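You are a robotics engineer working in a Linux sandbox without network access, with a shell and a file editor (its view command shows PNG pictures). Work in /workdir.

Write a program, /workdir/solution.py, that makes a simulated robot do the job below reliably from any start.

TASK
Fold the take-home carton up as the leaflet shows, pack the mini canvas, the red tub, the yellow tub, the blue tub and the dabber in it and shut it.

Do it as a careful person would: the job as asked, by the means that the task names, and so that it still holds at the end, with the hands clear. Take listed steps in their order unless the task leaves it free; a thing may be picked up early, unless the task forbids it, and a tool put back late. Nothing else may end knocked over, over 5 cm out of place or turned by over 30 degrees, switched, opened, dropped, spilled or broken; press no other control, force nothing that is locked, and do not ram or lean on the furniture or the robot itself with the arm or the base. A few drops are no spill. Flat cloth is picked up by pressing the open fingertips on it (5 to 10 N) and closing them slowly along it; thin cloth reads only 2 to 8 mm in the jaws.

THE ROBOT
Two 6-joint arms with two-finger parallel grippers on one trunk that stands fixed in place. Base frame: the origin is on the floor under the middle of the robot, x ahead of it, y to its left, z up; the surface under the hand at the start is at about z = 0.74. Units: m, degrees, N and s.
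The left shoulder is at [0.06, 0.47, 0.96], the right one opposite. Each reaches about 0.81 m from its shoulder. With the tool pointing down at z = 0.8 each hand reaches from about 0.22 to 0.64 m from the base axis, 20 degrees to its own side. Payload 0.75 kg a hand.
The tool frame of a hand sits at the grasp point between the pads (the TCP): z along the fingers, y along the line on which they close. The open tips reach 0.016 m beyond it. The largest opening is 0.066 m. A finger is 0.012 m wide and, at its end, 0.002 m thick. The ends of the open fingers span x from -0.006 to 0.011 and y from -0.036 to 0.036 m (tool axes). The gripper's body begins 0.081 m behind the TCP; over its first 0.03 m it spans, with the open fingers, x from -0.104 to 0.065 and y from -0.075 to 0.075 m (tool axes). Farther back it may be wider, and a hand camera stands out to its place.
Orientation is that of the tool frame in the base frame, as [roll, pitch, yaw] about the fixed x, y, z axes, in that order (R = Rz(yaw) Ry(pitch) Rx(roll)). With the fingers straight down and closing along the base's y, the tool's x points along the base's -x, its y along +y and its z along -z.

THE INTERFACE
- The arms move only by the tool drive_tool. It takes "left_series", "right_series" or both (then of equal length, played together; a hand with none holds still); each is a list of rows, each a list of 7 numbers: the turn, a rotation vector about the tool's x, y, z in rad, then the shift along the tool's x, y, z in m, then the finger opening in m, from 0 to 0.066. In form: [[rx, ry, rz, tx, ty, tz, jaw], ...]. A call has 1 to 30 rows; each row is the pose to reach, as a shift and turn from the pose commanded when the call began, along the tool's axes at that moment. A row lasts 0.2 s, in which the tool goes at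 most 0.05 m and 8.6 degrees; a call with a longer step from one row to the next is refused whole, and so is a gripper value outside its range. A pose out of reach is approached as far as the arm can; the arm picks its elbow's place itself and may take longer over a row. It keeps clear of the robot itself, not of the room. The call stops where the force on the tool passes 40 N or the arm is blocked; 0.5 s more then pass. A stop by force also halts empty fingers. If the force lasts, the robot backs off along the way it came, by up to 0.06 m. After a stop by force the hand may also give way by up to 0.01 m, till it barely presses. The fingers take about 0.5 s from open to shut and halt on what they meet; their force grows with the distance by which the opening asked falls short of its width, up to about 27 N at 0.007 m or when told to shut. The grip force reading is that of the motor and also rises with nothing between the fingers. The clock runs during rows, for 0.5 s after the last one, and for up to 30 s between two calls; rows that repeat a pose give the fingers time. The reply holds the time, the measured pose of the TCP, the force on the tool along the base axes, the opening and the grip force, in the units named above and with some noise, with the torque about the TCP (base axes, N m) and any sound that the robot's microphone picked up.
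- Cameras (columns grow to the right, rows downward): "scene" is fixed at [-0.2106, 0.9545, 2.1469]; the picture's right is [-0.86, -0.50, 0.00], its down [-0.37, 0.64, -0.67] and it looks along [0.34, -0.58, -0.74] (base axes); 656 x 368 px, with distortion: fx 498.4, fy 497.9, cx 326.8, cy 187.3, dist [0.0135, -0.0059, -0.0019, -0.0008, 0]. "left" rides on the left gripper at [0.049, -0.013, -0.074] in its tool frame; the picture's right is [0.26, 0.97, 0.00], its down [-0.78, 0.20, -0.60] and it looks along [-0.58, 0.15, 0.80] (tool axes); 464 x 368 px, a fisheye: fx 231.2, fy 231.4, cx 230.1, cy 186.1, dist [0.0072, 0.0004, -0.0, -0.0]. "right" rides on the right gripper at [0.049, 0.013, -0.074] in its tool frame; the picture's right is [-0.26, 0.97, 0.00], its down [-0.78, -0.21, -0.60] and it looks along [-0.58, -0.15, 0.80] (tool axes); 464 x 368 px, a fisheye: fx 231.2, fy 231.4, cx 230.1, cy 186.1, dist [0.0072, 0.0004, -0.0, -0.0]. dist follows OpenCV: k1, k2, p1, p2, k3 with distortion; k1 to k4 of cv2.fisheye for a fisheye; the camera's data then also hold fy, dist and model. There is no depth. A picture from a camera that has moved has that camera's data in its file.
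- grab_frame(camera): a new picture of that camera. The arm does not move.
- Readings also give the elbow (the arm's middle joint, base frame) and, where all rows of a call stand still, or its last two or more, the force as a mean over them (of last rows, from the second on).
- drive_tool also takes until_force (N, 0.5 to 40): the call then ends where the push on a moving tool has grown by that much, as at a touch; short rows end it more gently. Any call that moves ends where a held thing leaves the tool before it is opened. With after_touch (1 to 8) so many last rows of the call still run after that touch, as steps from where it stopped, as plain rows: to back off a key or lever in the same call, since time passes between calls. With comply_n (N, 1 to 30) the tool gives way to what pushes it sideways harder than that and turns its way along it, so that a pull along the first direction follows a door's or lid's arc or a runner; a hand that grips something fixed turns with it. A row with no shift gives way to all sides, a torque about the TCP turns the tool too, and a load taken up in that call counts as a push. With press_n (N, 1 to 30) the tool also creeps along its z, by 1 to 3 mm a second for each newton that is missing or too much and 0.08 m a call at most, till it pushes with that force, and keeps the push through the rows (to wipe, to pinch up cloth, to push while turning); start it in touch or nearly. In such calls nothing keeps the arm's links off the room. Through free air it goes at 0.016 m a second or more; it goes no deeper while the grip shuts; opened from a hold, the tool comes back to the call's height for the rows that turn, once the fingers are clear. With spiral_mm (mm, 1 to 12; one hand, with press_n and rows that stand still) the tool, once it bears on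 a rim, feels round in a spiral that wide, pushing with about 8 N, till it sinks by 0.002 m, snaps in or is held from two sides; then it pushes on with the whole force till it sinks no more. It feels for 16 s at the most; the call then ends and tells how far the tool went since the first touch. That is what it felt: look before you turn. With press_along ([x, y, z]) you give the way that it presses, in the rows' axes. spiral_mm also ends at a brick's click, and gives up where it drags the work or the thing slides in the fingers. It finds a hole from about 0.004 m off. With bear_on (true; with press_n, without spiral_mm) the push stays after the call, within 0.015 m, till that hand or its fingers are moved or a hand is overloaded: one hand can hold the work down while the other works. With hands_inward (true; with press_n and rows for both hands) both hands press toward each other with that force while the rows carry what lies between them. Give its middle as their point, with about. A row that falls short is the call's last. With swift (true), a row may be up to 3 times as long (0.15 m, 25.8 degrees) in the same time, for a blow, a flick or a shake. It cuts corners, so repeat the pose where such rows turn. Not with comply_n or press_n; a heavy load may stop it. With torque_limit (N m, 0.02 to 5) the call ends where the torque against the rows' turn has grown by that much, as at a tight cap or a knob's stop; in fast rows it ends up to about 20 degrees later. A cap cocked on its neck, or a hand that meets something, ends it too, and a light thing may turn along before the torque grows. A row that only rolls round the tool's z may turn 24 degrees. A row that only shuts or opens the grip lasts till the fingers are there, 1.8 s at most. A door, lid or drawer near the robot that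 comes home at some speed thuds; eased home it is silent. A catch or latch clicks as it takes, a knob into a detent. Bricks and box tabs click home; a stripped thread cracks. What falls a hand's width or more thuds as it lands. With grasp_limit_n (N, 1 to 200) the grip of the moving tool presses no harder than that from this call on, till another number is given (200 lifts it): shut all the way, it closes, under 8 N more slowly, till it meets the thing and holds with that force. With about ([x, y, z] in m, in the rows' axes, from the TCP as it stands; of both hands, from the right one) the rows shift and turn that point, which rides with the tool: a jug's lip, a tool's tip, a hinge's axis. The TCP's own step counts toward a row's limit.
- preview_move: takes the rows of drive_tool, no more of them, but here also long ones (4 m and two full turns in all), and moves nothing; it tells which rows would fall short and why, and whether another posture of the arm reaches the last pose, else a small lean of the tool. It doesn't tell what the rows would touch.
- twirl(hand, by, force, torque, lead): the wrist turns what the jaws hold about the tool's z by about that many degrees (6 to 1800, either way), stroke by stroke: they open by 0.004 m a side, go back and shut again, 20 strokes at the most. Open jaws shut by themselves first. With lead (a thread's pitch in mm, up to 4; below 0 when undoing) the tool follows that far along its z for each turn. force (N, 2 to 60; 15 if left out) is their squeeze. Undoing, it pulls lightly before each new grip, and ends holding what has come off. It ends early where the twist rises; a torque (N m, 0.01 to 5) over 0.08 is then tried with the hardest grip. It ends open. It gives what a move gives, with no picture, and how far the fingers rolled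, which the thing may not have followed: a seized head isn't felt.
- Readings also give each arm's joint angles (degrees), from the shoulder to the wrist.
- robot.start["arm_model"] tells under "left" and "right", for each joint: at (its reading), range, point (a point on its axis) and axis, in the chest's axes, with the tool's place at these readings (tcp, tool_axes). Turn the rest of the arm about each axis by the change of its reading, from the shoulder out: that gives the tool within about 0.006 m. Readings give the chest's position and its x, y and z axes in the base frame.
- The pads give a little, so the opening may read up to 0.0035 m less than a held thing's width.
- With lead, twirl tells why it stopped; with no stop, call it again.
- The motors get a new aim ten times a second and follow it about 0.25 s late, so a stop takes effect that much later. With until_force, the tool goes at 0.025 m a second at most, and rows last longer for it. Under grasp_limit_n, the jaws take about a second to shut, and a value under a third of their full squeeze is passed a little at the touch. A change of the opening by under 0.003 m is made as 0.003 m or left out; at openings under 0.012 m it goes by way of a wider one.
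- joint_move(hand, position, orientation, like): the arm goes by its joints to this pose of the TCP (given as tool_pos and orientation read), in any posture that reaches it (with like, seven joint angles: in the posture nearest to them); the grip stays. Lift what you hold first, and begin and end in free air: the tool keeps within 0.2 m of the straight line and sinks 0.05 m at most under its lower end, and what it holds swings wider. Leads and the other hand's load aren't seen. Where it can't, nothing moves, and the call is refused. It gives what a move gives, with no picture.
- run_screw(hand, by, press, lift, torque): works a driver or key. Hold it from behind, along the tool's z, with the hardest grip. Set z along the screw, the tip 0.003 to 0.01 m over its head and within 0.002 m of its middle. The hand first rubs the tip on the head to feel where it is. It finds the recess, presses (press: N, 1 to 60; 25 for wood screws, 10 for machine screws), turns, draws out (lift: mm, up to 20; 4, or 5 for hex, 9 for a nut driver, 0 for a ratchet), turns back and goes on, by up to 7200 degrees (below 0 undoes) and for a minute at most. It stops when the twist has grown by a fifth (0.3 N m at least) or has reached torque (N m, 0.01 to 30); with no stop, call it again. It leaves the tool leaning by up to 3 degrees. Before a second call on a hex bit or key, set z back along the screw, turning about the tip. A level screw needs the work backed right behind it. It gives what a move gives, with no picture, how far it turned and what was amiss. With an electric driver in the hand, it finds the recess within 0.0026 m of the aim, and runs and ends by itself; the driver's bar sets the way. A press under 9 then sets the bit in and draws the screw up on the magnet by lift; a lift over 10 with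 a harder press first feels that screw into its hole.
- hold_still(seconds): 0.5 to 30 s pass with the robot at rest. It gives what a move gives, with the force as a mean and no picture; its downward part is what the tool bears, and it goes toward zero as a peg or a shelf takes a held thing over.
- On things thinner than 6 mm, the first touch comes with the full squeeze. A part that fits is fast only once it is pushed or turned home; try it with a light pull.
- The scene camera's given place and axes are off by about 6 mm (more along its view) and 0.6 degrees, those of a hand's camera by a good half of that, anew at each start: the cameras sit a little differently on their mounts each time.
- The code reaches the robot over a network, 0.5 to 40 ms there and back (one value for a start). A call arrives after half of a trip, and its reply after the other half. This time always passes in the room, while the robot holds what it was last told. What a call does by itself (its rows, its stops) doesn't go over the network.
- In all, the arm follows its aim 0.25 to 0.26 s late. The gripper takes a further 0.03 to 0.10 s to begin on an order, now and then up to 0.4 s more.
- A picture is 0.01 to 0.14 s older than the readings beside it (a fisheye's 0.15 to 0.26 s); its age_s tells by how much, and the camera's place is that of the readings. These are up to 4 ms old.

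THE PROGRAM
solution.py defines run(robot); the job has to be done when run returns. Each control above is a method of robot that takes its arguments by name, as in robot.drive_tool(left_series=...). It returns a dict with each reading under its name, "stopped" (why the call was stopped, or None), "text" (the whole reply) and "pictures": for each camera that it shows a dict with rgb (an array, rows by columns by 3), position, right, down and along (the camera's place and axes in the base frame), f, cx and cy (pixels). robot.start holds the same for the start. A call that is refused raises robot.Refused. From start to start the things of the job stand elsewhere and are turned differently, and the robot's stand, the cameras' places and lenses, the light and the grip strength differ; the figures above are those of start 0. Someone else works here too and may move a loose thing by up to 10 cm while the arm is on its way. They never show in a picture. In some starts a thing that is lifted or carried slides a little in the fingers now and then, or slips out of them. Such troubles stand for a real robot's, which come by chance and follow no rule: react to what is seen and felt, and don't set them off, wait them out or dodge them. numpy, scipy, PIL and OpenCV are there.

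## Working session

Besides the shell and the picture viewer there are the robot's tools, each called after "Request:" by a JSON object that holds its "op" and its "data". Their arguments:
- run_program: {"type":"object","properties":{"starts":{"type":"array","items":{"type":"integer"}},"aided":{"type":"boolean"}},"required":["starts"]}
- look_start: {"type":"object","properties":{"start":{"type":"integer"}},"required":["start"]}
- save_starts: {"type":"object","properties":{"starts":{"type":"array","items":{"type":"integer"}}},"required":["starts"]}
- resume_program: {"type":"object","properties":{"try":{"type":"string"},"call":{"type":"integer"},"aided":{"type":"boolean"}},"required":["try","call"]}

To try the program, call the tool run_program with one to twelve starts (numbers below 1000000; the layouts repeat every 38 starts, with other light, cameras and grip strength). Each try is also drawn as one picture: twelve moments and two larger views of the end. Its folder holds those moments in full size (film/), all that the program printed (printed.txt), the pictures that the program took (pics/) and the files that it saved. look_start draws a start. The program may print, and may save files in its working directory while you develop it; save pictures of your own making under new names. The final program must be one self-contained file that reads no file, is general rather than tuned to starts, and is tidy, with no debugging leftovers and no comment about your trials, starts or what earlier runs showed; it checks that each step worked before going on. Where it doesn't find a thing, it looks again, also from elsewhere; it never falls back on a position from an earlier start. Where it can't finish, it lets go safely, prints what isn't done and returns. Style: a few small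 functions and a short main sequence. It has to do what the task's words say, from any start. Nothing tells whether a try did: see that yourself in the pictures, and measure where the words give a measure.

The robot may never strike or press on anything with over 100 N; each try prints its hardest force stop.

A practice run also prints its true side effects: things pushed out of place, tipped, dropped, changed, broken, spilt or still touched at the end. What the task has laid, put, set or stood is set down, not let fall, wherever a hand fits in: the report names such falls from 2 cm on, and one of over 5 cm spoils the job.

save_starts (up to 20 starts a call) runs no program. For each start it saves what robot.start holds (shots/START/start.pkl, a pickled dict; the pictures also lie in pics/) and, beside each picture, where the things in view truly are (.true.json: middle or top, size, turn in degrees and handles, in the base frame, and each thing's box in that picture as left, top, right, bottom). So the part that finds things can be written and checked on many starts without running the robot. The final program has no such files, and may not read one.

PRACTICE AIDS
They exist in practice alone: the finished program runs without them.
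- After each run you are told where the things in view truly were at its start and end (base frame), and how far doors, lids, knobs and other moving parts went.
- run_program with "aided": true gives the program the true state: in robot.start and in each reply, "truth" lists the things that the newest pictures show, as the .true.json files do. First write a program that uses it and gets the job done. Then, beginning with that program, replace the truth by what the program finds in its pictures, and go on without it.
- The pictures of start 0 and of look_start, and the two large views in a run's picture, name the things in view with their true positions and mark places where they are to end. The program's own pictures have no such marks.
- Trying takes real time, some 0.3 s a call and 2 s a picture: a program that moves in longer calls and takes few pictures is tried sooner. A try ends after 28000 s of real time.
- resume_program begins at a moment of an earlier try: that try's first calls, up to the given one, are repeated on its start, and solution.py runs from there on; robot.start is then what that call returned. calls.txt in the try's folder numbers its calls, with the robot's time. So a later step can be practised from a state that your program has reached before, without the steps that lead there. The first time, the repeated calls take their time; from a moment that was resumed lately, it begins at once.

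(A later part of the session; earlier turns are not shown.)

```bash
cd /workdir && sed -n 215,420p dev/act11.py; cat dev/k1.py dev/k2.py
```

```text
    """Gets under a started flap's edge and stands it up."""
    length, start = reach_of(rig, name); arm = rig.arm[hand]
    st, holder = pair(rig, name, lambda s: [scoop_row(s, length, 0, a) for a in (0, 45, 100)], hand, alongs, hold, tilts=(-7,), leans=(-25, -16, -8, 0, 8, 16, 25), cost=0.3)
    at = lambda *a, **k: scoop_row(st, length, start, *a, **k)
    st.approach(at(start, back=5, lift=5)); start = st.look('scoop')
    for attempt in range(3):
        if start > 38: break
        push = np.interp(start, [2, 20], [8.5, 5]); down = 1.5 * (start < 12)
        st.enter(at(start, back=6, lift=4))
        holder.work([at(start, 0, down, 4), at(start, 0, down, -1), at(start, push, down), at(start, push, down)])
        g0 = arm.grip #dev
        holder.work([at(start + a, push) for a in (2, 5, 9, 13, 17, 22)]); g1 = arm.grip
        if arm.grip > 0.8:
            holder.work([at(a, np.interp(a, [22, 45, 70], [push, .7 * push, 3.5])) for a in steps(start + 28, 100, 7)], 6)
            holder.work([st.row(1, 12, length, 62), st.row(1, 25, length + 14, 62), st.row(1, length + 8, length + 10, 62)])
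        else: holder.work([at(start + 30, 0, 0, 4), at(start + 20, 0, 0, 14, 3)])
        before, start = start, st.look('scooped')
        t = rig.truth['carton']; print(f'SCOOP {st.name} lean {st.lean} F{push:.0f} g{g0} {g1} {before:.1f} -> {start:.1f}', t['centre'][:2], t['yaw']) #dev
    holder.lift()

def lay_path(st, length, start, top):
    """The back of the shut fingers bears on a flap's edge and presses it right over."""
    def at(angle, load=1., back=0., lift=0.):
        tilt = np.clip((angle - 80) / 2, max(st.tilt, -12), 18); face = max(angle, 112 + tilt); overlap = np.interp(angle, [90, 130], [17, 9])
        p = (length - 1.4j) * way(angle) - overlap * way(face) + 2.2 * sind(face)
        force = load * moment(angle, start) / length / cosd(face - angle) * np.interp(angle, [125, 135], [1, 1.25])
        return st.row(-1, p.real + back, p.imag - 1.4 + lift, 0, tilt - st.tilt, force * np.array([-sind(face), 0, cosd(face)]))
    return [at(start, 0, 9, 22), at(start, 0, 8)], [at(a) for a in steps(start, top, 11)] + [at(top)], [at(130, .4), at(95, 0), at(85, 0, 6, 35)]

def lay(rig, name, hand, alongs, top, hold):
    """Folds a raised flap right over, so that it springs back to about upright; a side takes both hands for the last of it."""
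    length, start = reach_of(rig, name); both = name.startswith('side')
    st, holder = pair(rig, name, lambda s: lay_path(s, length, 50, top)[1], hand, alongs, hold, tilts=(-10, 0))
    st.approach(lay_path(st, length, start, top)[0][0], 5); first, over, back = lay_path(st, length, st.look('lay'), top); st.enter(first[1])
    holder.work(over, 4, 'lay')
    if both:
        st.look('over'); holder.stance.locate(); slant = np.array([-.3, 0, -1]); on = lambda z: holder.stance.row(1, -38, z, 0, push=slant)
        rig.state('over', hand) #dev
        holder.work([lay_path(st, length, start, a)[1][-1] for a in (148, 155)])
        down = {hand: st.row(-1, -36, 14, 0, 18 - st.tilt, slant)}
        bear(rig, down, 32); rig.snap(hand); rig.state('one', hand) #dev
        rig.drive({holder.hand: [holder.row(0, 2), holder.row(15), holder.row(38), on(38), on(24)]})
        down[holder.hand] = on(12)
        for reading in (27, 33):
            bear(rig, down, reading); rig.snap(hand); rig.state('two', hand) #dev
        rig.drive({holder.hand: [on(14), on(45), holder.row(45), holder.row(8), holder.row(0, holder.force)], hand: [(*down[hand][:2], 7 * down[hand][2])] * 5})
    holder.work(back); st.look('laid')
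    rig.state('laid', st.hand) #dev
    holder.lift()

def ear_path(st, end, wall, start, tight, height=21):
    """The inner finger walks an ear round its crease, then the jaws press it flat on the side wall."""
    up, out, on = np.array([cosd(wall), 0, sind(wall)]), np.array([sind(wall), 0, -cosd(wall)]), end * Y
    def at(angle, load=1., gap=None, lift=0.):
        radius = np.interp(angle, [0, 70, 130], [47, 39, 37]); face = cosd(angle) * out + sind(angle) * on
        p = (height + lift) * up + radius * (cosd(angle) * on - sind(angle) * out) + face * (1.4 + st.bulge(-1, -face, 44 - height))
        force = -load * 0.3 * moment(angle, start) / radius * (face if angle < 95 else on * 1.3)
        return st.row(-1, p[0], p[2] - 1.4, gap or np.clip(4 - p @ out + np.interp(angle, [70, 110], [15, 0]), 12, 66), push=force, y=p[1])
    p = height * up - 5 * out; gap = 7 if tight else 16.5; shut = st.row(-1, p[0] + 7 - gap, p[2] - 1.4, gap, y=-31 * end, jaw=0 if tight else gap)
    around = [at(a) for a in np.linspace(start, 135, int((135 - start) / 13) + 2)]
    return [at(start - 14, 0)] + around, [shut, shut], [at(135, .7), at(110, .3), at(80, 0), at(75, 0, lift=40)]

def fold_ear(rig, name, hand):
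    side = 'side' + name[-1]; along = 93.3 * (1 if name[0] == 'b' else -1); end = np.sign(along) * (1 if name[-1] == 'R' else -1)
    path = lambda s: ear_path(s, end, rig.belief.angles()[side], rig.belief.angles()[name], name[0] == 'b')
    prop = lambda s: 1.4 + s.bulge(1, X, 46 / cosd(s.lean)) - 47 * cosd(84)
    st, holder = pair(rig, side, lambda s: sum(path(s)[:2], []), hand, [along], (side, [-k * along for k in (.6, .4, .8)], prop), (0, -15, 12), tilts=(-15, -8, 0), leans=(-42, -30, -18, -8, 8, 18, 30, 42))
    st.approach(path(st)[0][0]); st.look('ear'); around, pinch, back = path(st); st.enter(around[0])
    holder.work(around[1:], 6, name); holder.work(pinch, tag='pinch', grasp_limit_n=16)
    for _ in range(3):
        if rig.arm[hand].gap > pinch[0][1] + 0.002 and rig.arm[hand].grip < 12: holder.work(pinch, tag='pinch')
    holder.work(back, tag='back'); st.look('eared')
    rig.state('eared', st.hand) #dev
    holder.lift()

def lip_point(name, wall, lip, short, off=0.):
    """A place short of the inner wall's or the lid's end, as outward + i upward from the wall's foot."""
    top, length = (SPAN['top'], SPAN['inner']) if name == 'front' else (0, SPAN['lid'])
    return SPAN[name] * way(wall) + top * way(wall + lip / 2) + (length - short - 1j * off) * way(wall + lip)

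def front_angles(rig):
    angles = rig.belief.angles(); return angles['front'], angles['top'] + angles['inner']


def lip_row(st, wall, lip, overlap, tilt, gap, inward, down, back=0.):
    """The inner fingertip on the outside of the inner wall; the outer one by gap behind the front wall, or beside it."""
    face = 112 + tilt; edge = lip_point(st.name, wall, lip, 0, 1.4)
    slope = max(wall + lip, face); p = edge - min(overlap, (edge.imag - 2) / max(sind(slope), 0.01)) * way(slope) + back
    gap = 0 if gap < 0 else np.clip(gap + (1.4 + (p * way(-wall)).imag) / sind(wall - tilt), 0, 64)
    return st.row(-1, p.real, p.imag - 1.4, gap, tilt, np.array([-inward, 0, -down]))

#        wall, lip, overlap, tilt, gap, inward, down
ROLL = [(30, 12, 16, -38, -1, 0, 0), (44, 26, 16, -38, -1, 1, 0), (54, 42, 16, -42, -1, 1.5, 0), (60, 60, 16, -48, -1, 2, 1), (62, 72, 15, -50, 8, 2, 1),
        (72, 64, 14, -52, 0, 3, 1), (82, 56, 13, -54, 0, 3, 1), (89, 52, 13, -54, 0, 3, 1), (90, 65, 16, -46, 0, 2, 3), (89, 80, 19, -38, 0, 0, 4), (88, 92, 24, -30, 0, 0, 5),
        (89, 108, 25, -18, 0, 0, 7), (90, 125, 17, -6, 0, 1, 6)]
def roll_path(st, wall, lip):
    """The inner finger turns the lip over, the outer one stands the wall up, and the inner one rolls the lip down inside and hooks its edge."""
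    if lip < 60:
        rows = [lip_row(st, *r) for r in [(wall, lip, 16, -38, -1, 0, 0, back) for back in (10, 0)] + [r for r in ROLL if r[0] + r[1] > min(wall + lip + 10, 125)]]
    else:
        behind = [(27 - 5j) * way(wall) + 40 * way(45), (27 - 5j) * way(wall)] + [(27 - 1.4j) * way(w) for w in (68, 80, 90)]
        rows = [st.row(1, p.real, p.imag, 66, -45, -push * X) for p, push in zip(behind, (0, 0, 3, 5, 6.5))] + [lip_row(st, 90, lip + more, 34, -48, 0, 6, down) for more, down in ((-14, 0), (5, 7))]
        rows += [lip_row(st, *r) for r in ROLL[-2:]]
    return rows + [st.row(-1, -29.6, z, 31, push=np.array([-1, 0, -down]), jaw=30) for z, down in ((20, 6), (10, 6), (1, 4), (0, 3))]

def roll_front(rig, hand):
    arm = rig.arm[hand]; path = lambda s: roll_path(s, *front_angles(rig))
    st, holder = pair(rig, 'front', path, hand, [0], ('front', [0, -20, 20, -40, 40], 150), leans=(-18, -8, 0, 8))
    st.approach(path(st)[0]); st.look('front')
    over = path(st); st.enter(over[0]); astride = lambda z, gap, down=0, jaw=None: st.row(0, -3.4, z, gap, push=-down * Z, jaw=jaw)
    holder.work(over[1:], 2, 'over')
    squeeze = lambda jaw: holder.work([st.row(1, 1.4, 0, max(9.6, arm.gap * 1000 - 3), push=-2 * Z, jaw=jaw)] * 2, tag=f'jaw {jaw:.1f}', grasp_limit_n=200)
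    holder.work([st.row(1, 1.4, 0, jaw, push=-2 * Z) for jaw in (25, 20, 16)], tag='pinch')
    while arm.gap > 0.0091 and arm.jaw > 0.002: squeeze(arm.jaw * 1000 - 3.1)
    tight = min(8.6, arm.gap * 1000)
    for more in OPT.get('wig', (0.4, -2.8, 0.4)): squeeze(tight + more)
    holder.work([astride(0, 14, 2), astride(0, 24, 2), astride(4, 24), astride(50, 30), astride(80, 40)], tag='up'); st.look('up')
    if sum(front_angles(rig)) > 255:
        st.enter(astride(58, 0)); holder.work([astride(49, 0, 4)], tag='touch'); bear(rig, {hand: astride(48, 0, 1)}, 30)
        rig.snap(hand); rig.state('pressed', st.hand) #dev
        holder.work([astride(50, 0), astride(85, 0)], tag='back'); st.look('rolled')
    rig.state('rolled', st.hand) #dev
    holder.lift()

def lift_lid(rig, top=62):
    """Takes the near wing and lifts the lid by it, so that it stays off the table."""
    def path(st):
        angle = rig.belief.angles()['wingL']; held = grip_row(st, 20, angle)
        arc = lambda *angles: [swung(rig, 'back', held, a, .6) for a in angles]
        return [grip_row(st, 20, angle, 30)], [held] * 2, arc(*np.linspace(5, top, 9), top * .7, top * .4), [swung(rig, 'back', grip_row(st, 20, angle, 30, c), top * .4, .6) for c in (0, 0, 50)]
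    st, holder = pair(rig, 'wingL', lambda s: sum(path(s), []), 'left', [190], ('sideL', [-30, -10], 91), later=dict(back=90, lid=45), leans=(-25, -15, 15, 25))
    st.approach(path(st)[0][0]); st.look('lid'); first, grip, up, off = path(st); st.enter(first[0])
    holder.work(grip, grasp_limit_n=10, tag='grip'); holder.work(up, 99, 'lid'); holder.work(off); st.look('lifted')
    rig.state('lifted', st.hand) #dev
    return holder

RAISE = [(30, 20, 22, -45, -1, .5, 0), (55, 12, 22, -45, -1, .5, 0), (72, 10, 30, -48, -1, .5, 0), (78, 10, 100, -50, -1, .5, 0)]
UPRIGHT = [(78, 5, 160, -55, -1, 1, 0), (78, 0, 197, -55, -1, 2, 0), (90, 0, 197, -55, -1, 4, 0)]
SHUT = [(88, 12, 100, -50, -1, 1.5, 0), (88, 28, 100, -48, -1, 1.5, .5), (88, 42, 110, -45, -1, 1.2, 1.3), (88, 55, 128, -34, 8, 1.2, 2.3), (89, 64, 133, -26, 3, .8, 2.9), (89, 70, 134, -21, 1, .8, 3.1)]
def lid_angles(rig): return [rig.belief.angles()[n] for n in ('back', 'lid')]

def lid_path(st, rest):
    """The shut fingers get under the lid's end, raise it, and slide down its outside."""
    wall, lid = lid_angles(st.rig)
    return [lip_row(st, *r) for r in [(wall, lid, 22, -45, -1, 0, 0, back) for back in (18, 0)] + [r for r in RAISE + rest if r[0] + r[1] > wall + lid + 8]]

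def raise_back(rig, holder):
    st = choose(rig, 'back', lambda s: lid_path(s, UPRIGHT), 'left', [0], leans=(-30, -18, -8, 0, 8, 18, 30), beside=[holder.row()[0]], later=dict(back=90, lid=90))
    rig.travel({st.hand: raised(lid_path(st, [])[0][0], 50)}, {st.hand: 0}); st.look('back'); rows = lid_path(st, UPRIGHT); st.enter(rows[0])
    holder.work(rows[1:], 3, 'raise'); holder.work([rows[-3], st.row(-1, 130, 70, 0, -55), st.row(-1, 230, 140, 0, -45), st.row(-1, 230, 200, 0, -35)]); st.look('raised')
    rig.state('raised', st.hand) #dev
    holder.lift()

def tuck_row(st, lift, angle, rest):
    """The shut fingertips on the outside of the lid's flap, with the lid lifted by that angle."""
    p = SPAN['lid'] * way(lift) - 193 + 46.6j + (28 + 3.5j) * way(lift - angle)
    return st.row(1, p.real, p.imag, 0, -48, np.array([-0.85 * moment(angle, rest) / 29, 0, -1.0 * (angle > rest)]))

def shut(rig):
    stop = lambda s, x=1.4, z=38, push=0: s.row(1, x, z, 0, -45, push * -X)
    front = choose(rig, 'front', lambda s: [stop(s), tuck_row(s, 15, 60, 60), s.row(1, -25, 52, 0, -30)], 'right', [0], leans=(-18, -8, 0, 8, 18))
    st = choose(rig, 'back', lambda s: lid_path(s, SHUT), 'left', [0], leans=(-30, -18, -8, 0, 8, 18, 30), later=dict(back=90, lid=90))
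    front.approach(stop(front, 8)); front.look('stop'); front.enter(stop(front, 6)); front.enter(stop(front, 2.5))
    rig.travel({st.hand: raised(lid_path(st, [])[0][0], 50)}, {st.hand: 0})
    st.look('back'); rows = lid_path(st, SHUT); st.enter(rows[0]); rest = rig.belief.angles()['flap']
    for k in range(1, len(rows), 2):
        rig.drive({st.hand: rows[k:k + 2], front.hand: [stop(front, 2, push=.5)] * len(rows[k:k + 2])}); rig.arm[st.hand].catch_up(.4, 1)
        rig.see('right', 'shut'); rig.state('shut', 'left', 'right') #dev
    lid = 70; on_lid = lambda lid, inward=.5, down=3.2: lip_row(st, 89, lid, 134, -20, 0, inward, down)
    for _ in range(3):
        short = 161 - sum(lid_angles(rig))
        if short < 2: break
        lid += min(short, 7); rig.drive({st.hand: [on_lid(lid)]}); rig.see('right', 'lower')
        rig.state('lower', 'left', 'right') #dev
    mark(rig, 'over') #dev
    front.locate(); st.locate(); lift = 180 - sum(lid_angles(rig)); first = tuck_row(front, lift, rest - 18, rest)
    rig.drive({front.hand: [stop(front, 30), stop(front, 34, 70), first]}); rig.settle({front.hand: first[0]}, .002, 1)
    rig.see('right', 'first'); rig.state('first', 'right', 'left') #dev
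    def behind(row, off):
        return lip_row(st, 89, lid - 13 * off, 134, -20 - 14 * off, 0, np.linalg.norm(row[2][:2]) + .5, 3.2 * max(0, 1 - 2 * off))
    angles = steps(rest, 112, 10); rows = [tuck_row(front, np.interp(a, [rest, 95], [lift, 18]), a, rest) for a in angles]
    rig.drive({front.hand: rows, st.hand: [behind(r, np.clip((a - rest - 5) / 25, 0, 1)) for r, a in zip(rows, angles)]})
    rig.see('right', 'tuck'); rig.state('tuck', 'right', 'left') #dev
    rows = [tuck_row(front, e, 94 + e, rest) for e in (16, 14, 12, 10, 9)]
    rig.drive({front.hand: rows, st.hand: [behind(r, 1) for r in rows]})
    rig.see('right', 'tuck'); rig.state('tuck', 'right', 'left') #dev
    last = on_lid(lid + 10, 1, 5)
    rig.drive({front.hand: [rows[-1]] * 2, st.hand: [on_lid(lid + 4, 4, 2), on_lid(lid + 10, 4, 5)]})
    for a in ([stop(front, -6, 53, 2), stop(front, 12, 68)], [front.row(1, 10, 100, 0, -35), front.row(1, -22, 95, 0, -30)], [front.row(1, -22, 49, 0, -30, -4 * Z)], [front.row(1, -22, 48, 0, -30, -10 * Z)]):
        rig.drive({front.hand: a, st.hand: [last] * len(a)})
        rig.snap('right'); rig.state('press', 'right', 'left') #dev
    mark(rig, 'pressed') #dev
    rig.robot.hold_still(seconds=OPT.get('dwell', 3))
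    rig.drive({st.hand: [st.row(1, 8, 60, 56, -20), st.row(1, 40, 120, 56, -20)]})
    rig.snap('left'); rig.state('left off', 'left') #dev
    rig.drive({front.hand: [front.row(1, -22, 52, 0, -30), front.row(1, -20, 65, 0, -30), front.row(1, 30, 110, 0, -30)]})
    rig.snap('right'); rig.state('right off', 'right') #dev
def main(g):
    OPT['log'] = 1
    if not hasattr(g, 'done'): g.swing(PARK)
    for n in ('bearR', 'bearL'):
        if g.belief.angles()[n] < 87: fold_ear(g, n, 'left'); g.aid(); mark(g, n)
    if g.belief.angles()['back'] < 30: raise_back(g, lift_lid(g)); g.aid(); mark(g, 'back')
    shut(g); mark(g, 'shut')
    g.robot.hold_still(seconds=3); g.swing(PARK); SIM or g.snap('scene'); g.snap('left'); g.snap('right'); g.state('end', 'left')
def main(g):
    g.swing(PARK)
    def path(st):
        angle = g.belief.angles()['wingL']; return [grip_row(st, 24, angle, 30)]
    name, hand, alongs, hold, top = 'wingL', 'left', [255, 270, 235], ('wingL', [180, 200, 160], 100), 170
    length, start = reach_of(g, name)
    st, holder = pair(g, name, lambda s: lay_path(s, length, 50, top)[1], hand, alongs, hold, tilts=(-10, 0))
    st.approach(lay_path(st, length, start, top)[0][0], 5); first, over, back = lay_path(st, length, st.look('lay'), top); st.enter(first[1])
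    for wait in (0, 5, 25):
        holder.work(over, 99); g.snap(hand); print('over', g.truth[name]['now'])
        if wait: g.robot.hold_still(seconds=wait); g.snap(hand); print('held', wait, g.truth[name]['now'])
        holder.work(back[:2] + first[::-1]); g.snap(hand); print('rest', g.truth[name]['now'])
        g.robot.hold_still(seconds=3); g.snap(hand); print('later', g.truth[name]['now'])
        holder.work(first)
```

```bash
cd /workdir && cat sim/go.py sim/batch.py scratch/p3.py; wc sim/sim.py; ls runs | tail -30
```

```text
"""python3 sim/go.py file.py ['kw=..'] : runs main() of dev/file in the local model"""
import sys,time as _t; sys.path.insert(0,'/workdir/sim')
from sim import *
from states import *
PARTS=('geo1','cam0','model0','kin0','track0','rig2')
def load(files,**kw):
    ns={}; fold=kw.pop('fold',None); opts=kw.pop('opts',{})
    s=Sim(**kw)
    if fold: s.setfold(fold); s.wait(.1)
    s.start=s.reply(None); s.start['pictures']={h:s.picture(h) for h in HANDS}; ns['SIM']=s; ns['OPT']=opts
    for f in [*PARTS,'lab1',*files]:
        fn='/workdir/dev/'+f.replace('.py','')+'.py'; exec(compile(open(fn).read(),fn,'exec'),ns)
    class T:
        sleep=staticmethod(s.wait)
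    ns['time']=T
    return s,ns
if __name__=='__main__':
    kw=eval('dict(%s)'%(sys.argv[2] if len(sys.argv)>2 else '')); cols=kw.pop('cols',4); t=_t.time()
    s,ns=load(sys.argv[1].split(','),**kw); ns['run'](s)
    if s.frames: s.sheet(cols)
    print('wall',round(_t.time()-t,1),'peak',round(s.peak))
"""python3 sim/batch.py files 'base kw' 'var1' 'var2' ... ; prints lines matching GREP for each"""
import sys,io,os,re,contextlib,time; sys.path.insert(0,'/workdir/sim')
os.environ['OMP_NUM_THREADS']=os.environ['OPENBLAS_NUM_THREADS']='1'
from multiprocessing import Pool
from go import *
import cv2; cv2.setNumThreads(1)
def one(a):
    k,var=a; kw={**eval('dict(%s)'%sys.argv[2]),**eval('dict(%s)'%var)}; kw.pop('cols',0); out=io.StringIO()
    opts=dict(kw.pop('opts',{}),**kw.pop('o',{}),noview=1)
    with contextlib.redirect_stdout(out):
        s,ns=load(sys.argv[1].split(','),opts=opts,**kw); ns['run'](s)
    open(f'/workdir/scratch/batch{k}.txt','w').write(out.getvalue())
    C=s.body('base'); pat=os.environ.get('GREP','^[A-Z]{3}|Error|!!')
    lines=[l[:int(os.environ.get('W',150))] for l in out.getvalue().split('\n') if re.search(pat,l)]
    return f'--{k} {var}: t={s.d.time:.0f} at {C[:2,3].round(3)} {np.degrees(np.arctan2(C[1,0],C[0,0])):.0f} peak {s.peak:.0f} '+' '.join(f'{n}={a:.0f}' for n,a in s.ang().items() if abs(a)>1.5)+''.join('\n   '+l for l in lines)
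if __name__=='__main__':
    with Pool(2) as p:
        for r in p.imap(one,list(enumerate(sys.argv[3:]))): print(r,flush=True)
exec(open('/workdir/scratch/tk.py').read().split("if __name__")[0]); exec(open('/workdir/dev/eye1.py').read())
S=pickle.load(open('/workdir/scratch/survey.pkl','rb')); EDGE=[.258,.205,.255,.35,.254,.307,.278,.25,.268,.264,.257,.257,.23,.257,.21,.268,.307,.275,.275,.268]; ims=[]
for n,L in S.items():
    T={}
    for e in L: T.update(e['truth'])
    V=[View(e['pic'],e['cam'],e['read'],e['q'],.066,e['mount']) for e in L if e['cam']!='scene']
    for h in HANDS:
        t=table_tint([v for v in V if v.hand==h])
        for v in V:
            if v.hand==h: v.tint=t; v.T=v.read@v.mount
    out=f'{n:2} edge {table_edge(V):.3f}/{EDGE[n]}'; t0=time.time()
    def rep(name,r,t,mod=360,add=0): 
        global out; out+=f" | {name} {r[0]:.2f} {((r[1][:2,3]-t['centre'][:2])*1000).round().astype(int)} {(yaw_of(r[1])-t['yaw']+add+mod/2)%mod-mod/2:.0f}"
    r=find(V[:2],carton_shape({}),np.array([.43,-.1,.74]),.2,range(-48,49,4),.005); rep('carton',r,T['carton'])
    B=Belief(r[1])
    for v in V: B=B.fitted(v); out+=f' {B.share:.2f}'
    for v in V: v.T=B.true_tool(v.hand,v.read,v.q)@v.mount
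    rep('ekf',(table_edge(V),B.carton()),T['carton']); out+=f' e{table_edge(V):.3f}'; t1=time.time()
    for k,(b,names) in enumerate((('tub board',['red tub','yellow tub','blue tub']),('canvas board',['mini canvas','dabber']))):
        W=V[k::2]; near=np.array([.48,.41*(1-2*k),.74])
        rep('b',find(W,SHAPES['board'],near,.22,range(0,180,6),.004),T[b],180,90)
        for m in names: rep(m[0],find(W[1:],SHAPES[m],near+Z*.006,.26,range(0,360,12) if k else [0],.0025),T[m],360 if k else 1)
    print(out,f'{t1-t0:.1f} {time.time()-t1:.1f}')
    e=sum(plan_view(v,evidence(v,'table'),np.array([.45,0,.74]),160,.004) for v in V)[::-1,::-1][80:250]; ims.append(cv2.resize((128+40*e).clip(0,255).astype(np.uint8),None,fx=1.4,fy=1.4))
sheet(ims,3)
  250  1260 20141 sim/sim.py
028_start18
028_start8
029_start10
029_start11
029_start14
029_start15
029_start18
029_start8
030_start11
030_start15
030_start18
030_start8
031_start1
031_start10
031_start15
031_start18
031_start8
032_start1
032_start10
032_start11
032_start14
032_start15
032_start18
032_start8
032_start9
033_start8
034_start8
035_start8
036_start8
037_start8
```

```bash
cd /workdir && cat sim/sim.py
```

```text
"""Local stand-in for the robot and the carton (development only)."""
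import mujoco, numpy as np, cv2, copy, pickle
from scipy.spatial.transform import Rotation as Rot, Slerp
import types
K=types.ModuleType('K')
for f in ('core0','cam0','model0','kin0'): exec(open('/workdir/dev/'+f+'.py').read(),K.__dict__)
pose,inv,apply,rot,HANDS=K.pose,K.inv,K.apply,K.rot,K.HANDS
S=lambda a:' '.join('%.6g'%x for x in np.ravel(a))
def quat(R): return Rot.from_matrix(R).as_quat()[[3,0,1,2]]
NAME={'sideL':'left side','sideR':'right side','fearL':'left front ear','fearR':'right front ear','bearL':'left back ear','bearR':'right back ear','front':'front wall','top':'wall top','inner':'inner wall','back':'back wall','lid':'lid','flap':'lid flap','wingL':'left lid wing','wingR':'right lid wing'}
LEN={'side':187,'fear':43,'bear':43,'fron':187,'top':180,'inne':180,'back':184,'lid':173,'flap':163,'wing':171}
DEF=dict(mu_f=.9,mu_t=.45,mu_c=.5,M0=.15,ear=1,limit=172,neg=-100,lid_latch=0,setk=.52,kp=[58,175,150,60,37,10.4],fr=[.2,2.6,1.3,.6,.25,.13],sag=.76,off=0.,edge=.28,C=(.40,-.08,0.),seed=0,items=None,boards=None)
LIM=np.array([[-175,175],[-104,70],[2,178],[-175,175],[-105,126],[-175,175]])
def xml(P):
    A=[];B=[];act=[];eq=[];ex=[]
    for s,n in((1,'p'),(-1,'m')):
        v=[(x,s*y,z) for z,xs,ys in((16,(-1.2,8.6),(0,2.2)),(-60,(-27.5,24.5),(7,33))) for x in xs for y in ys]
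        A.append(f'<mesh name="f{n}" vertex="{S(np.array(v)/1000)}"/>')
    for h in HANDS:
        ct,ca=(2,1|4|8) if h=='left' else (4,1|2|8)
        def g(name,body,rgb='.25 .25 .28',mu=.5): return f'<geom name="{h}:{name}" {body} contype="{ct}" conaffinity="{ca}" rgba="{rgb} 1" priority="2" friction="{mu} .002 .0001" mass="0"/>'
        def box(name,x,y,z,rgb='.3 .3 .33'):
            b=np.array([x,y,z])/1000; return g(name,f'type="box" pos="{S(b.mean(1))}" size="{S(abs(b[:,1]-b[:,0])/2)}"',rgb)
        I=lambda m,p='0 0 0',i=1e-3:f'<inertial pos="{p}" mass="{m}" diaginertia="{i} {i} {i}"/>'
        def J(i,ax): return f'<joint name="{h}{i}" axis="{ax}" damping="{P["kp"][i]*.1}" armature="{[.1,.395,.383,.14,.02,.01][i]}" frictionloss="{P["fr"][i]}" solreffriction=".004 1" solimpfriction=".99 .999 .001"/>'
        col='.45 .2 .2' if h=='right' else '.2 .25 .5'
        fing=''.join(f'<body name="{h}f{n}" gravcomp="1">{I(.05,i=1e-5)}<joint name="{h}f{n}" type="slide" axis="0 {s} 0" range="-.0005 .0331" armature=".2" damping="150"/>{g("finger"+n,f"""type="mesh" mesh="f{n}" """,col,P["mu_f"])}{box("root"+n,(-25,22),(s*7,s*30),(-81,-60))}</body>' for s,n in((1,'p'),(-1,'m')))
        B.append(f'''<body pos="{S(K.SHOULDER[h])}" gravcomp="1">{I(.5)}{J(0,"0 0 1")}
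<body gravcomp="1">{I(.8,".02 0 .2",.007)}{J(1,"0 1 0")}{g("upper",'type="capsule" size=".028" fromto="0 0 0 0 0 .3"')}
<body pos=".06 0 .3" gravcomp="1">{I(.3,".1 0 0")}{J(2,"0 1 0")}{g("fore",'type="capsule" size=".028" fromto="0 0 0 .3 0 0"')}
<body pos=".2 0 0" gravcomp="1">{I(.4,".05 0 0")}{J(3,"1 0 0")}
<body pos=".1 0 0" gravcomp="1">{I(.12,".04 0 0",1e-4)}{J(4,"0 1 0")}
<body gravcomp="1">{I(.6,".1 0 0")}{J(5,"1 0 0")}
<body name="{h}" pos="{K.HAND} 0 0" quat="{S(quat(K.TOOL))}">
{box("rail",(-20,20),(-75,75),(-103,-81))}{box("motor",(-35,15),(-16,16),(-140,-95))}{box("housing",(-104,-45),(-28,28),(-142,-98))}{box("fisheye",(20,65),(-28,28),(-99,-76),".1 .4 .1")}
{g("wrist",'type="capsule" size=".03" fromto="0 0 -.14 0 0 -.2"')}{fing}</body></body></body></body></body></body></body>''')
        act+= [f'<position joint="{h}{i}" kp="{P["kp"][i]}"/>' for i in range(6)]+[f'<position joint="{h}fp" kp="15400" forcelimited="true" forcerange="-54 54"/>']
        eq.append(f'<joint joint1="{h}fp" joint2="{h}fm" solref=".004 1" solimp=".999 .9999 .001"/>')
    def panel(n):
        par,hp,ax,o=K.PANELS[n]
        box=lambda a,b,c,d:np.array([(a,c),(b,c),(b,d),(a,d)])/1000
        if n=='inner': polys=[np.array([(-89.7,-151.5),(89.7,-151.5),(86.6,-196.1),(-86.6,-196.1)])/1000]+[box(-67,-35,-200.9,-190),box(35,67,-200.9,-190)]
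        elif n=='base': polys=[box(-91.5,91.5,-87.3,96.5),box(-91.5,91.5,-96.5,-92.1),box(-32,32,-92.1,-87.3),box(-91.5,-69.5,-92.1,-87.3),box(69.5,91.5,-92.1,-87.3)]
        else: polys=[o]
        t=f'<body name="{n}" '+(f'pos="{P["C"][0]} {P["C"][1]} .74" quat="{S(quat(rot([0,0,1],P["C"][2])))}"><freejoint name="base"/>' if par is None else
           f'><joint name="{n}" pos="{S(hp)}" axis="{S(ax)}" range="{P["neg"]} {100 if n in("top","inner") and P.get("stiff_top") else P["limit"]}" armature="3e-5" damping=".004" stiffness="1" frictionloss="{.012*LEN[n[:4]]/187}" solreflimit=".004 1" solimplimit=".99 .999 .001"/>')
        for k,o in enumerate(polys):
            A.append(f'<mesh name="{n}{k}" vertex="{S([(x,y,z) for x,y in o for z in (0,K.CARD)])}"/>')
            shape=f'type="box" pos="{S(o.mean(0))} {K.CARD/2}" size="{S(np.ptp(o,axis=0)/2)} {K.CARD/2}"' if n=='base' or n=='inner' and k else f'type="mesh" mesh="{n}{k}"'
            t+=f'<geom name="{n}{"."*k}" {shape} density="170" contype="1" conaffinity="15" rgba=".95 .93 .88 1" friction="{P["mu_c"]} .002 .0001"/>'
        return t+''.join(panel(c) for c,p in K.PANELS.items() if p[0]==n)+'</body>'
    B.append(panel('base'))
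    for a,b in(('front','inner'),('base','top')): ex.append(f'<exclude body1="{a}" body2="{b}"/>')
    for name,(x,y,yaw) in (P['items'] or {}).items():
        sh='type="cylinder" size=".018 .01"' if 'tub' in name else 'type="box" size=".035 .025 .008"' if 'canvas' in name else 'type="box" size=".045 .0085 .0085"'
        B.append(f'<body name="{name}" pos="{x} {y} .7565" quat="{S(quat(rot([0,0,1],yaw)))}"><freejoint/><geom name="{name}" {sh} mass=".02" contype="1" conaffinity="15" rgba=".8 .5 .1 1" friction=".5"/></body>')
    W=''.join(f'<geom name="board{k}" type="box" size=".045 .12 .003" pos="{x} {y} .743" quat="{S(quat(rot([0,0,1],yaw)))}" contype="8" conaffinity="7" rgba=".5 .3 .15 1"/>' for k,(x,y,yaw) in enumerate(P['boards'] or []))
    return f'''<mujoco><option timestep=".002" cone="elliptic" impratio="10" integrator="implicitfast" noslip_iterations="0"><flag multiccd="enable"/></option>
<default><geom solref=".008 1" solimp=".995 .999 .0005" condim="3"/></default><asset>{"".join(A)}</asset><worldbody>
<geom name="table" type="box" pos="{P["edge"]+.5} 0 .72" size=".5 .8 .02" contype="8" conaffinity="7" priority="1" friction="{P["mu_t"]} .002 .0001" rgba=".5 .65 .58 1"/>
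<geom name="platform" type="box" pos="0 0 .79" size=".18 .6 .04" contype="8" conaffinity="7" rgba=".35 .35 .35 1"/>{W}
{"".join(B)}</worldbody><contact>{"".join(ex)}</contact><equality>{"".join(eq)}</equality><actuator>{"".join(act)}</actuator></mujoco>'''
class Refused(Exception): pass
class Sim:
    Refused=Refused; is_sim=True
    def __init__(s,**kw):
        s.P=P={**DEF,**kw}; s.m=m=mujoco.MjModel.from_xml_string(xml(P)); s.d=d=mujoco.MjData(m)
        s.rng=np.random.default_rng(P['seed'])
        s.off={h:s.rng.normal(size=6)*[.35,.35,.5,1.2,1.2,1.2]*P['off'] for h in HANDS}
        s.qa={h:m.joint(h+'0').qposadr[0] for h in HANDS}; s.va={h:m.joint(h+'0').dofadr[0] for h in HANDS}; s.ua={'left':0,'right':7}
        s.names=[n for n in K.PANELS if n!='base']; s.ca=np.array([m.joint(n).qposadr[0] for n in s.names]); s.cj=np.array([m.joint(n).id for n in s.names])
        s.My=np.array([P['M0']*LEN[n[:4]]/187*(P['ear'] if 'ear' in n else 1) for n in s.names])
        s.hi=np.full(14,14.); s.lo=np.full(14,-14.); s.rest=np.zeros(14); s.latched=False
        s.cmd={};s.q={};s.jaw={};s.limit={h:27. for h in HANDS}
        for h,p in(('left',[.33,.11,.98]),('right',[.40,-.23,.98])): s.place(h,pose(K.down(),p),.066)
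        s.queue=[]; s.hits={}; s.frames=[]; s.watch=None; s.peak=0
        s.crease(); mujoco.mj_forward(m,d); s.wait(.1); s.start=s.reply(None)
    def place(s,h,T,jaw):
        q=K.solve(h,T)[0]; s.cmd[h]=T; s.q[h]=q; s.jaw[h]=jaw; a=s.qa[h]
        s.d.qpos[a:a+6]=s.mj(h,q); s.d.qpos[a+6:a+8]=jaw/2; s.d.ctrl[s.ua[h]:s.ua[h]+7]=[*s.mj(h,q),jaw/2]; s.queue=[]
    def setfold(s,ang):
        for n,a in ang.items():
            i=s.names.index(n); s.d.qpos[s.ca[i]]=np.radians(a); s.rest[i]=min(a,46) if a==90 else a
            if a>0: s.hi[i]=s.rest[i]/.6+14
            else: s.lo[i]=a/.6-14
        s.crease(); mujoco.mj_forward(s.m,s.d)
    def mj(s,h,q): return np.radians(q+s.off[h]-[0,0,90,0,0,0])
    def joints(s,h): return np.degrees(s.d.qpos[s.qa[h]:s.qa[h]+6])-s.off[h]+[0,0,90,0,0,0]
    def ang(s): return dict(zip(s.names,np.degrees(s.d.qpos[s.ca])))
    def crease(s):
        th=np.degrees(s.d.qpos[s.ca]); s.hi=np.maximum(s.hi,th); s.lo=np.minimum(s.lo,th)
        up=.6*(th-14); dn=.6*(th+14)
        s.rest=np.where(th>s.rest,np.maximum(s.rest,np.where(th>14,up,th-14)),np.minimum(s.rest,np.where(th<-14,dn,th+28-14*(th<0))))
        span=np.where(th>s.rest,np.maximum(14,np.maximum(th-s.rest,np.where(s.rest>0,s.rest/.6+14-s.rest,14))),np.maximum(14,np.maximum(s.rest-th,np.where(s.rest<0,-s.rest/.6+14+s.rest,28))))
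        stiff=s.My/np.radians(span); rest=s.rest.copy()
        i=[s.names.index(n) for n in('front','top','inner')]
        if not s.latched and abs(th[i[0]]-90)<6 and abs(th[i].sum()-270)<3 and th[i[0]]+th[i[1]]>170: s.latched=True; s.click=True
        if s.latched: rest[i]=90; stiff[i]=[10,3,3]
        s.m.jnt_stiffness[s.cj]=stiff; s.m.qpos_spring[s.ca]=np.radians(rest)
    def body(s,n): b=s.d.body(n); return pose(b.xmat.reshape(3,3),b.xpos)
    def wrench(s,h):
        q=s.joints(h); T,P,A=K.chain(h,q); J=np.vstack([np.cross(A,T[:3,3]-P).T,A.T]); u=s.ua[h]
        tau=s.d.actuator_force[u:u+6]+s.d.qfrc_applied[s.va[h]:s.va[h]+6]*.5-np.array(s.P['kp'])*.1*s.d.qvel[s.va[h]:s.va[h]+6]
        W=np.diag([1,1,1,.02,.02,.02]); Jt=J.T@W
        return -W@np.linalg.solve(Jt.T@Jt+2e-3*np.eye(6),Jt.T@tau)
    def contacts(s):
        out={}; f=np.zeros(6)
        for i,c in enumerate(s.d.contact):
            mujoco.mj_contactForce(s.m,s.d,i,f); a,b=s.m.geom(c.geom1).name.rstrip('.'),s.m.geom(c.geom2).name.rstrip('.')
            F=c.frame.reshape(3,3).T@f[:3]
            if ':' in b and ':' not in a: a,b,F=b,a,-F
            out[a,b]=out.get((a,b),0)+F
        return out
    def touch(s):
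        R=s.body('base')[:3,:3]
        return ' '.join(f'{a[0]+a[a.index(":"):] if ":" in a else a}>{b}{(R.T@F).round(0).astype(int).tolist()}'.replace(', ',',').replace('finger','') for (a,b),F in s.contacts().items() if np.linalg.norm(F)>.6 and 'table' not in (a,b) or (':' in a and np.linalg.norm(F)>.6))
    def tick(s):
        """0.02 s"""
        s.queue.append({h:np.r_[s.mj(h,s.q[h]),s.jaw[h]/2-(.004 if s.jaw[h]<=0 else 0)] for h in HANDS})
        if len(s.queue)>7:
            c=s.queue.pop(0)
            for h in HANDS:
                u=s.ua[h]; s.d.ctrl[u:u+7]=c[h]; s.m.actuator_forcerange[u+6]=[-2*s.limit[h]-.1,54]
                s.d.qfrc_applied[s.va[h]+1]=s.P['sag']
        for k in range(2): s.crease(); mujoco.mj_step(s.m,s.d,5)
        s.n=getattr(s,'n',0)+1
        if s.n%5==0:
            for (a,b),F in s.contacts().items():
                if ':' in a and ('finger' not in a or ':' in b or b=='platform'): s.hits[a,b]=max(s.hits.get((a,b),0),round(np.linalg.norm(F),1))
            if s.watch: s.watch(s)
    def wait(s,t):
        for _ in range(round(t/.02)): s.tick()
    def truth(s):
        C=s.body('base'); out=[dict(name='take-home carton',centre=apply(C,[0,0,.0014]).round(3).tolist(),yaw=round(float(np.degrees(np.arctan2(C[1,0],C[0,0])))),tilt=round(float(np.degrees(np.arccos(min(1,C[2,2]))))))]
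        return out+[dict(name='take-home carton '+NAME[n],now=round(float(a),1)) for n,a in s.ang().items()]
    def reply(s,stopped,text=''):
        r=dict(stopped=stopped,text=text,clock=round(s.d.time,2),pictures={},truth=s.truth())
        if getattr(s,'click',False): r['text']+='\nsound: a click'; s.click=False
        for h in HANDS:
            q=s.joints(h); T=K.chain(h,q)[0]; w=s.wrench(h); a=s.qa[h]; qq=q*([-1,1,1,-1,1,-1] if h=='left' else 1)
            r.update({h+'_tool_pos':T[:3,3].round(4).tolist(),h+'_orientation':Rot.from_matrix(T[:3,:3]).as_euler('xyz',degrees=True).round(1).tolist(),h+'_wrist_force':w[:3].round(1).tolist(),h+'_ft_torque':w[3:].round(2).tolist(),
              h+'_finger_gap':round(max(0,s.d.qpos[a+6]+s.d.qpos[a+7]),4),h+'_grasp_force':round(max(0,-s.d.actuator_force[s.ua[h]+6]/2),1),h+'_joint angles':np.insert(qq,2,0).round(1).tolist()})
        return r
    def ik(s,h,T):
        q,L=K.solve(h,T,s.q[h]); bad=(q<LIM[:,0])|(q>LIM[:,1])
        if L>.604: return None,'too far'
        if bad.any(): return None,f'joint {bad.argmax()} at its end {q.round(0)}'
        if abs(q-s.q[h]).max()>25: return None,f'posture {s.q[h].round(0)} {q.round(0)}'
        return q,''
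    def drive_tool(s,left_series=None,right_series=None,until_force=None,grasp_limit_n=None,swift=False,**kw):
        assert not kw,kw
        ser={h:np.array(x) for h,x in(('left',left_series),('right',right_series)) if x is not None}; n=len(next(iter(ser.values())))
        if not 1<=n<=30 or any(len(x)!=n for x in ser.values()): raise Refused('rows')
        path={h:[s.cmd[h]]+[s.cmd[h]@pose(Rot.from_rotvec(r[:3]).as_matrix(),r[3:6]) for r in x] for h,x in ser.items()}
        k=3 if swift else 1
        for h,P in path.items():
            if (ser[h][:,6]<0).any() or (ser[h][:,6]>.066).any(): raise Refused('jaw')
            for a,b in zip(P,P[1:]):
                D=inv(a)@b; rv=np.degrees(Rot.from_matrix(D[:3,:3]).as_rotvec())
                if np.linalg.norm(D[:3,3])>.05*k or np.linalg.norm(rv)>(24 if np.linalg.norm(rv[:2])<.01 else 8.6*k): raise Refused(f'long step {D[:3,3]} {rv}')
            if grasp_limit_n: s.limit[h]=min(27.,grasp_limit_n)
        F0={h:s.wrench(h)[:3] for h in ser}; stopped=None; text=''
        for i in range(n):
            D={h:inv(P[i])@P[i+1] for h,P in path.items()}; steps=10
            if until_force: steps=max(10,int(max(np.linalg.norm(x[:3,3]) for x in D.values())/.025/.02))
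            j0=dict(s.jaw); rv={h:Rot.from_matrix(x[:3,:3]).as_rotvec() for h,x in D.items()}
            for t in np.arange(1,steps+1)/steps:
                for h in ser:
                    T=path[h][i]@pose(Rot.from_rotvec(rv[h]*t).as_matrix(),D[h][:3,3]*t); q,why=s.ik(h,T)
                    if q is None:
                        text=text or f'{h} hand out of reach: row {i+1} {why}'
                        q=s.q[h]+np.clip(np.clip(K.solve(h,T,s.q[h])[0],LIM[:,0],LIM[:,1])-s.q[h],-3,3)
                    s.q[h]=q; s.cmd[h]=T; s.jaw[h]=ser[h][i,6]
                s.tick()
                if s.n%2==0:
                    for h in ser:
                        F=s.wrench(h)[:3]; d=path[h][i+1][:3,3]-path[h][i][:3,3]; s.peak=max(s.peak,np.linalg.norm(F))
                        if np.linalg.norm(F)>40 and np.linalg.norm(F)>np.linalg.norm(F0[h]): stopped='force'
                        if until_force and np.linalg.norm(d)>1e-6 and -(F-F0[h])@d/np.linalg.norm(d)>until_force: stopped='touch'
                if stopped: break
            if stopped: break
            if all(np.allclose(x,np.eye(4),atol=1e-7) for x in D.values()) and any(j0[h]!=s.jaw[h] for h in ser): s.wait(.4)
        if stopped:
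            for h in ser: s.q[h]=s.joints(h); s.cmd[h]=K.chain(h,s.q[h])[0]
        s.wait(.5); return s.reply(stopped,text)
    def hold_still(s,seconds): s.wait(seconds); return s.reply(None)
    def picture(s,h):
        if not hasattr(Sim,'PIC'):
            Sim.PIC=pickle.load(open('/workdir/shots/3/start.pkl','rb'))['pictures']; x,y=np.meshgrid(np.arange(464),np.arange(368))
            Sim.RAY={k:K.Cam(Sim.PIC[k]).ray(np.c_[x.ravel(),y.ravel()]) for k in HANDS}
        sg=1 if h=='left' else -1
        M=pose(Rot.from_matrix(np.array([[.26*sg,.97,0],[-.78,.205*sg,-.6],[-.58,.15*sg,.8]]).T).as_matrix(),[.049,-.013*sg,-.074])
        E=s.body(h)@M; rays=Sim.RAY[h]@E[:3,:3].T; gid,dist,nrm=s.cast(E[:3,3],rays,(h+':fisheye',h+':rail','platform'))
        im=s.m.geom_rgba[gid,:3].copy(); im[gid<0]=.6
        for i in np.unique(gid[gid>=0]):
            n=s.m.geom(i).name; j=np.flatnonzero(gid==i)
            if ':' in n: im[j]=.17
            n=n.rstrip('.')
            if n in K.PANELS:
                F=s.body(n); p=apply(inv(F),E[:3,3]+rays[j]*dist[j,None]); im[j[abs(nrm[j]@F[:3,2])<.5]]=[.4,.3,.2]
                if n!='base':
                    _,hp,ax,_=K.PANELS[n]; im[j[abs((p-hp)@np.cross(ax,[0,0,1]))<.001]]*=.88
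        im=(im*(.6+.38*abs(nrm@K.unit([.3,.2,.9])))[:,None]).reshape(368,464,3)*255
        im=(cv2.GaussianBlur(im,(0,0),.8)+s.rng.normal(size=im.shape)*2).clip(0,255).astype(np.uint8)
        E=K.chain(h,s.joints(h))[0]@M
        return dict(Sim.PIC[h],rgb=im,position=E[:3,3],right=E[:3,0],down=E[:3,1],along=E[:3,2])
    def grab_frame(s,camera): return dict(s.reply(None),pictures={camera:s.picture(camera)})
    def state(s):
        keep={k:copy.deepcopy(v) for k,v in s.__dict__.items() if k not in('m','d','watch','frames')}
        return keep,s.d.qpos.copy(),s.d.qvel.copy(),s.d.ctrl.copy(),s.d.time
    def restore(s,st):
        s.__dict__.update(copy.deepcopy(st[0])); s.d.qpos[:],s.d.qvel[:],s.d.ctrl[:],s.d.time=st[1:]; s.crease(); mujoco.mj_forward(s.m,s.d)
    def hulls(s):
        from scipy.spatial import ConvexHull
        H=[]; ring=np.c_[np.cos(np.arange(12)*np.pi/6),np.sin(np.arange(12)*np.pi/6)]
        for i in range(s.m.ngeom):
            t,z=s.m.geom_type[i],s.m.geom_size[i]
            if t==7: k=s.m.geom_dataid[i]; v=s.m.mesh_vert[s.m.mesh_vertadr[k]:][:s.m.mesh_vertnum[k]]
            elif t==6: v=np.array([(a,b,c) for a in(-1,1) for b in(-1,1) for c in(-1,1)])*z
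            else: v=np.array([(*(r*z[0]*k),e*(z[1]+(z[0]*l if t==3 else 0))) for r in ring for e in(-1,1) for k,l in(((1,0),(.6,.8)) if t==3 else((1,0),))])
            H.append(np.unique(ConvexHull(v).equations.round(6),axis=0))
        return H
    def cast(s,eye,rays,hide=('platform',)):
        if not hasattr(Sim,'H') or len(Sim.H)!=s.m.ngeom: Sim.H=s.hulls()
        n=len(rays); gid=np.full(n,-1); dist=np.full(n,9.); nrm=np.zeros((n,3))
        for i,E in enumerate(Sim.H):
            if any(k in s.m.geom(i).name for k in hide): continue
            c=s.d.geom_xpos[i]-eye; R=s.d.geom_xmat[i].reshape(3,3); b=rays@c
            j=np.flatnonzero(c@c-b*b<s.m.geom_rbound[i]**2); N=E[:,:3]@R.T
            den=rays[j]@N.T; den[den==0]=1e-12; t=(N@c-E[:,3])/den
            tin=np.where(den<0,t,-9); k=tin.argmax(1); tin=tin.max(1); ok=(tin<np.where(den>0,t,9).min(1))&(tin>0)&(tin<dist[j])
            j=j[ok]; gid[j]=i; dist[j]=tin[ok]; nrm[j]=N[k[ok]]
        return gid,dist,nrm
    def view(s,az=200,el=30,at=(0,0,30),width=.5,size=(320,240),tag=''):
        C=s.body('base'); c=C[:3,3]+np.array(at)/1000; d=-rot([0,0,1],az)@rot([0,1,0],-el)@[1,0,0]
        r=K.unit(np.cross(d,[0,0,1])); dn=np.cross(d,r); W,H=size; D=1.2
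        x,y=np.meshgrid(np.arange(W)-W/2,np.arange(H)-H/2); rays=d*D+(x[...,None]*r+y[...,None]*dn)*width/W
        rays=(rays/np.linalg.norm(rays,axis=-1,keepdims=True)).reshape(-1,3)
        gid,dist,nrm=s.cast(c-d*D,rays,('platform','upper'))
        im=(s.m.geom_rgba[gid,:3]*(.55+.3*abs(nrm@K.unit([.3,.5,.8]))+.25*abs(nrm@d))[:,None]).clip(0,1); im[gid<0]=.85
        im=im.reshape(H,W,3); G=gid.reshape(H,W); e=(G!=np.roll(G,1,0))|(G!=np.roll(G,1,1)); im[e]*=.55
        im=np.ascontiguousarray((im[...,::-1]*255).astype(np.uint8)); cv2.putText(im,tag,(3,12),0,.42,(0,0,200),1)
        s.frames.append(im); return im
    def sheet(s,cols=4,fn='/workdir/scratch/a.png'):
        ims=list(s.frames)
        while len(ims)%cols: ims.append(ims[0]*0)
        cv2.imwrite(fn,np.vstack([np.hstack(ims[i:i+cols]) for i in range(0,len(ims),cols)]))
if __name__=='__main__':
    import time; t=time.time(); s=Sim(); print(time.time()-t, s.m.body_subtreemass[s.m.body('base').id]); t=time.time(); s.wait(2); print(time.time()-t)
    print(s.reply(None)); t=time.time(); s.view(width=.9); s.setfold({n:90 for n in s.names if n not in('lid',)}); s.view(az=-60,width=.9); print(time.time()-t); s.wait(1); print(s.ang(),s.touch()); s.view(az=-60); s.sheet(3)
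```

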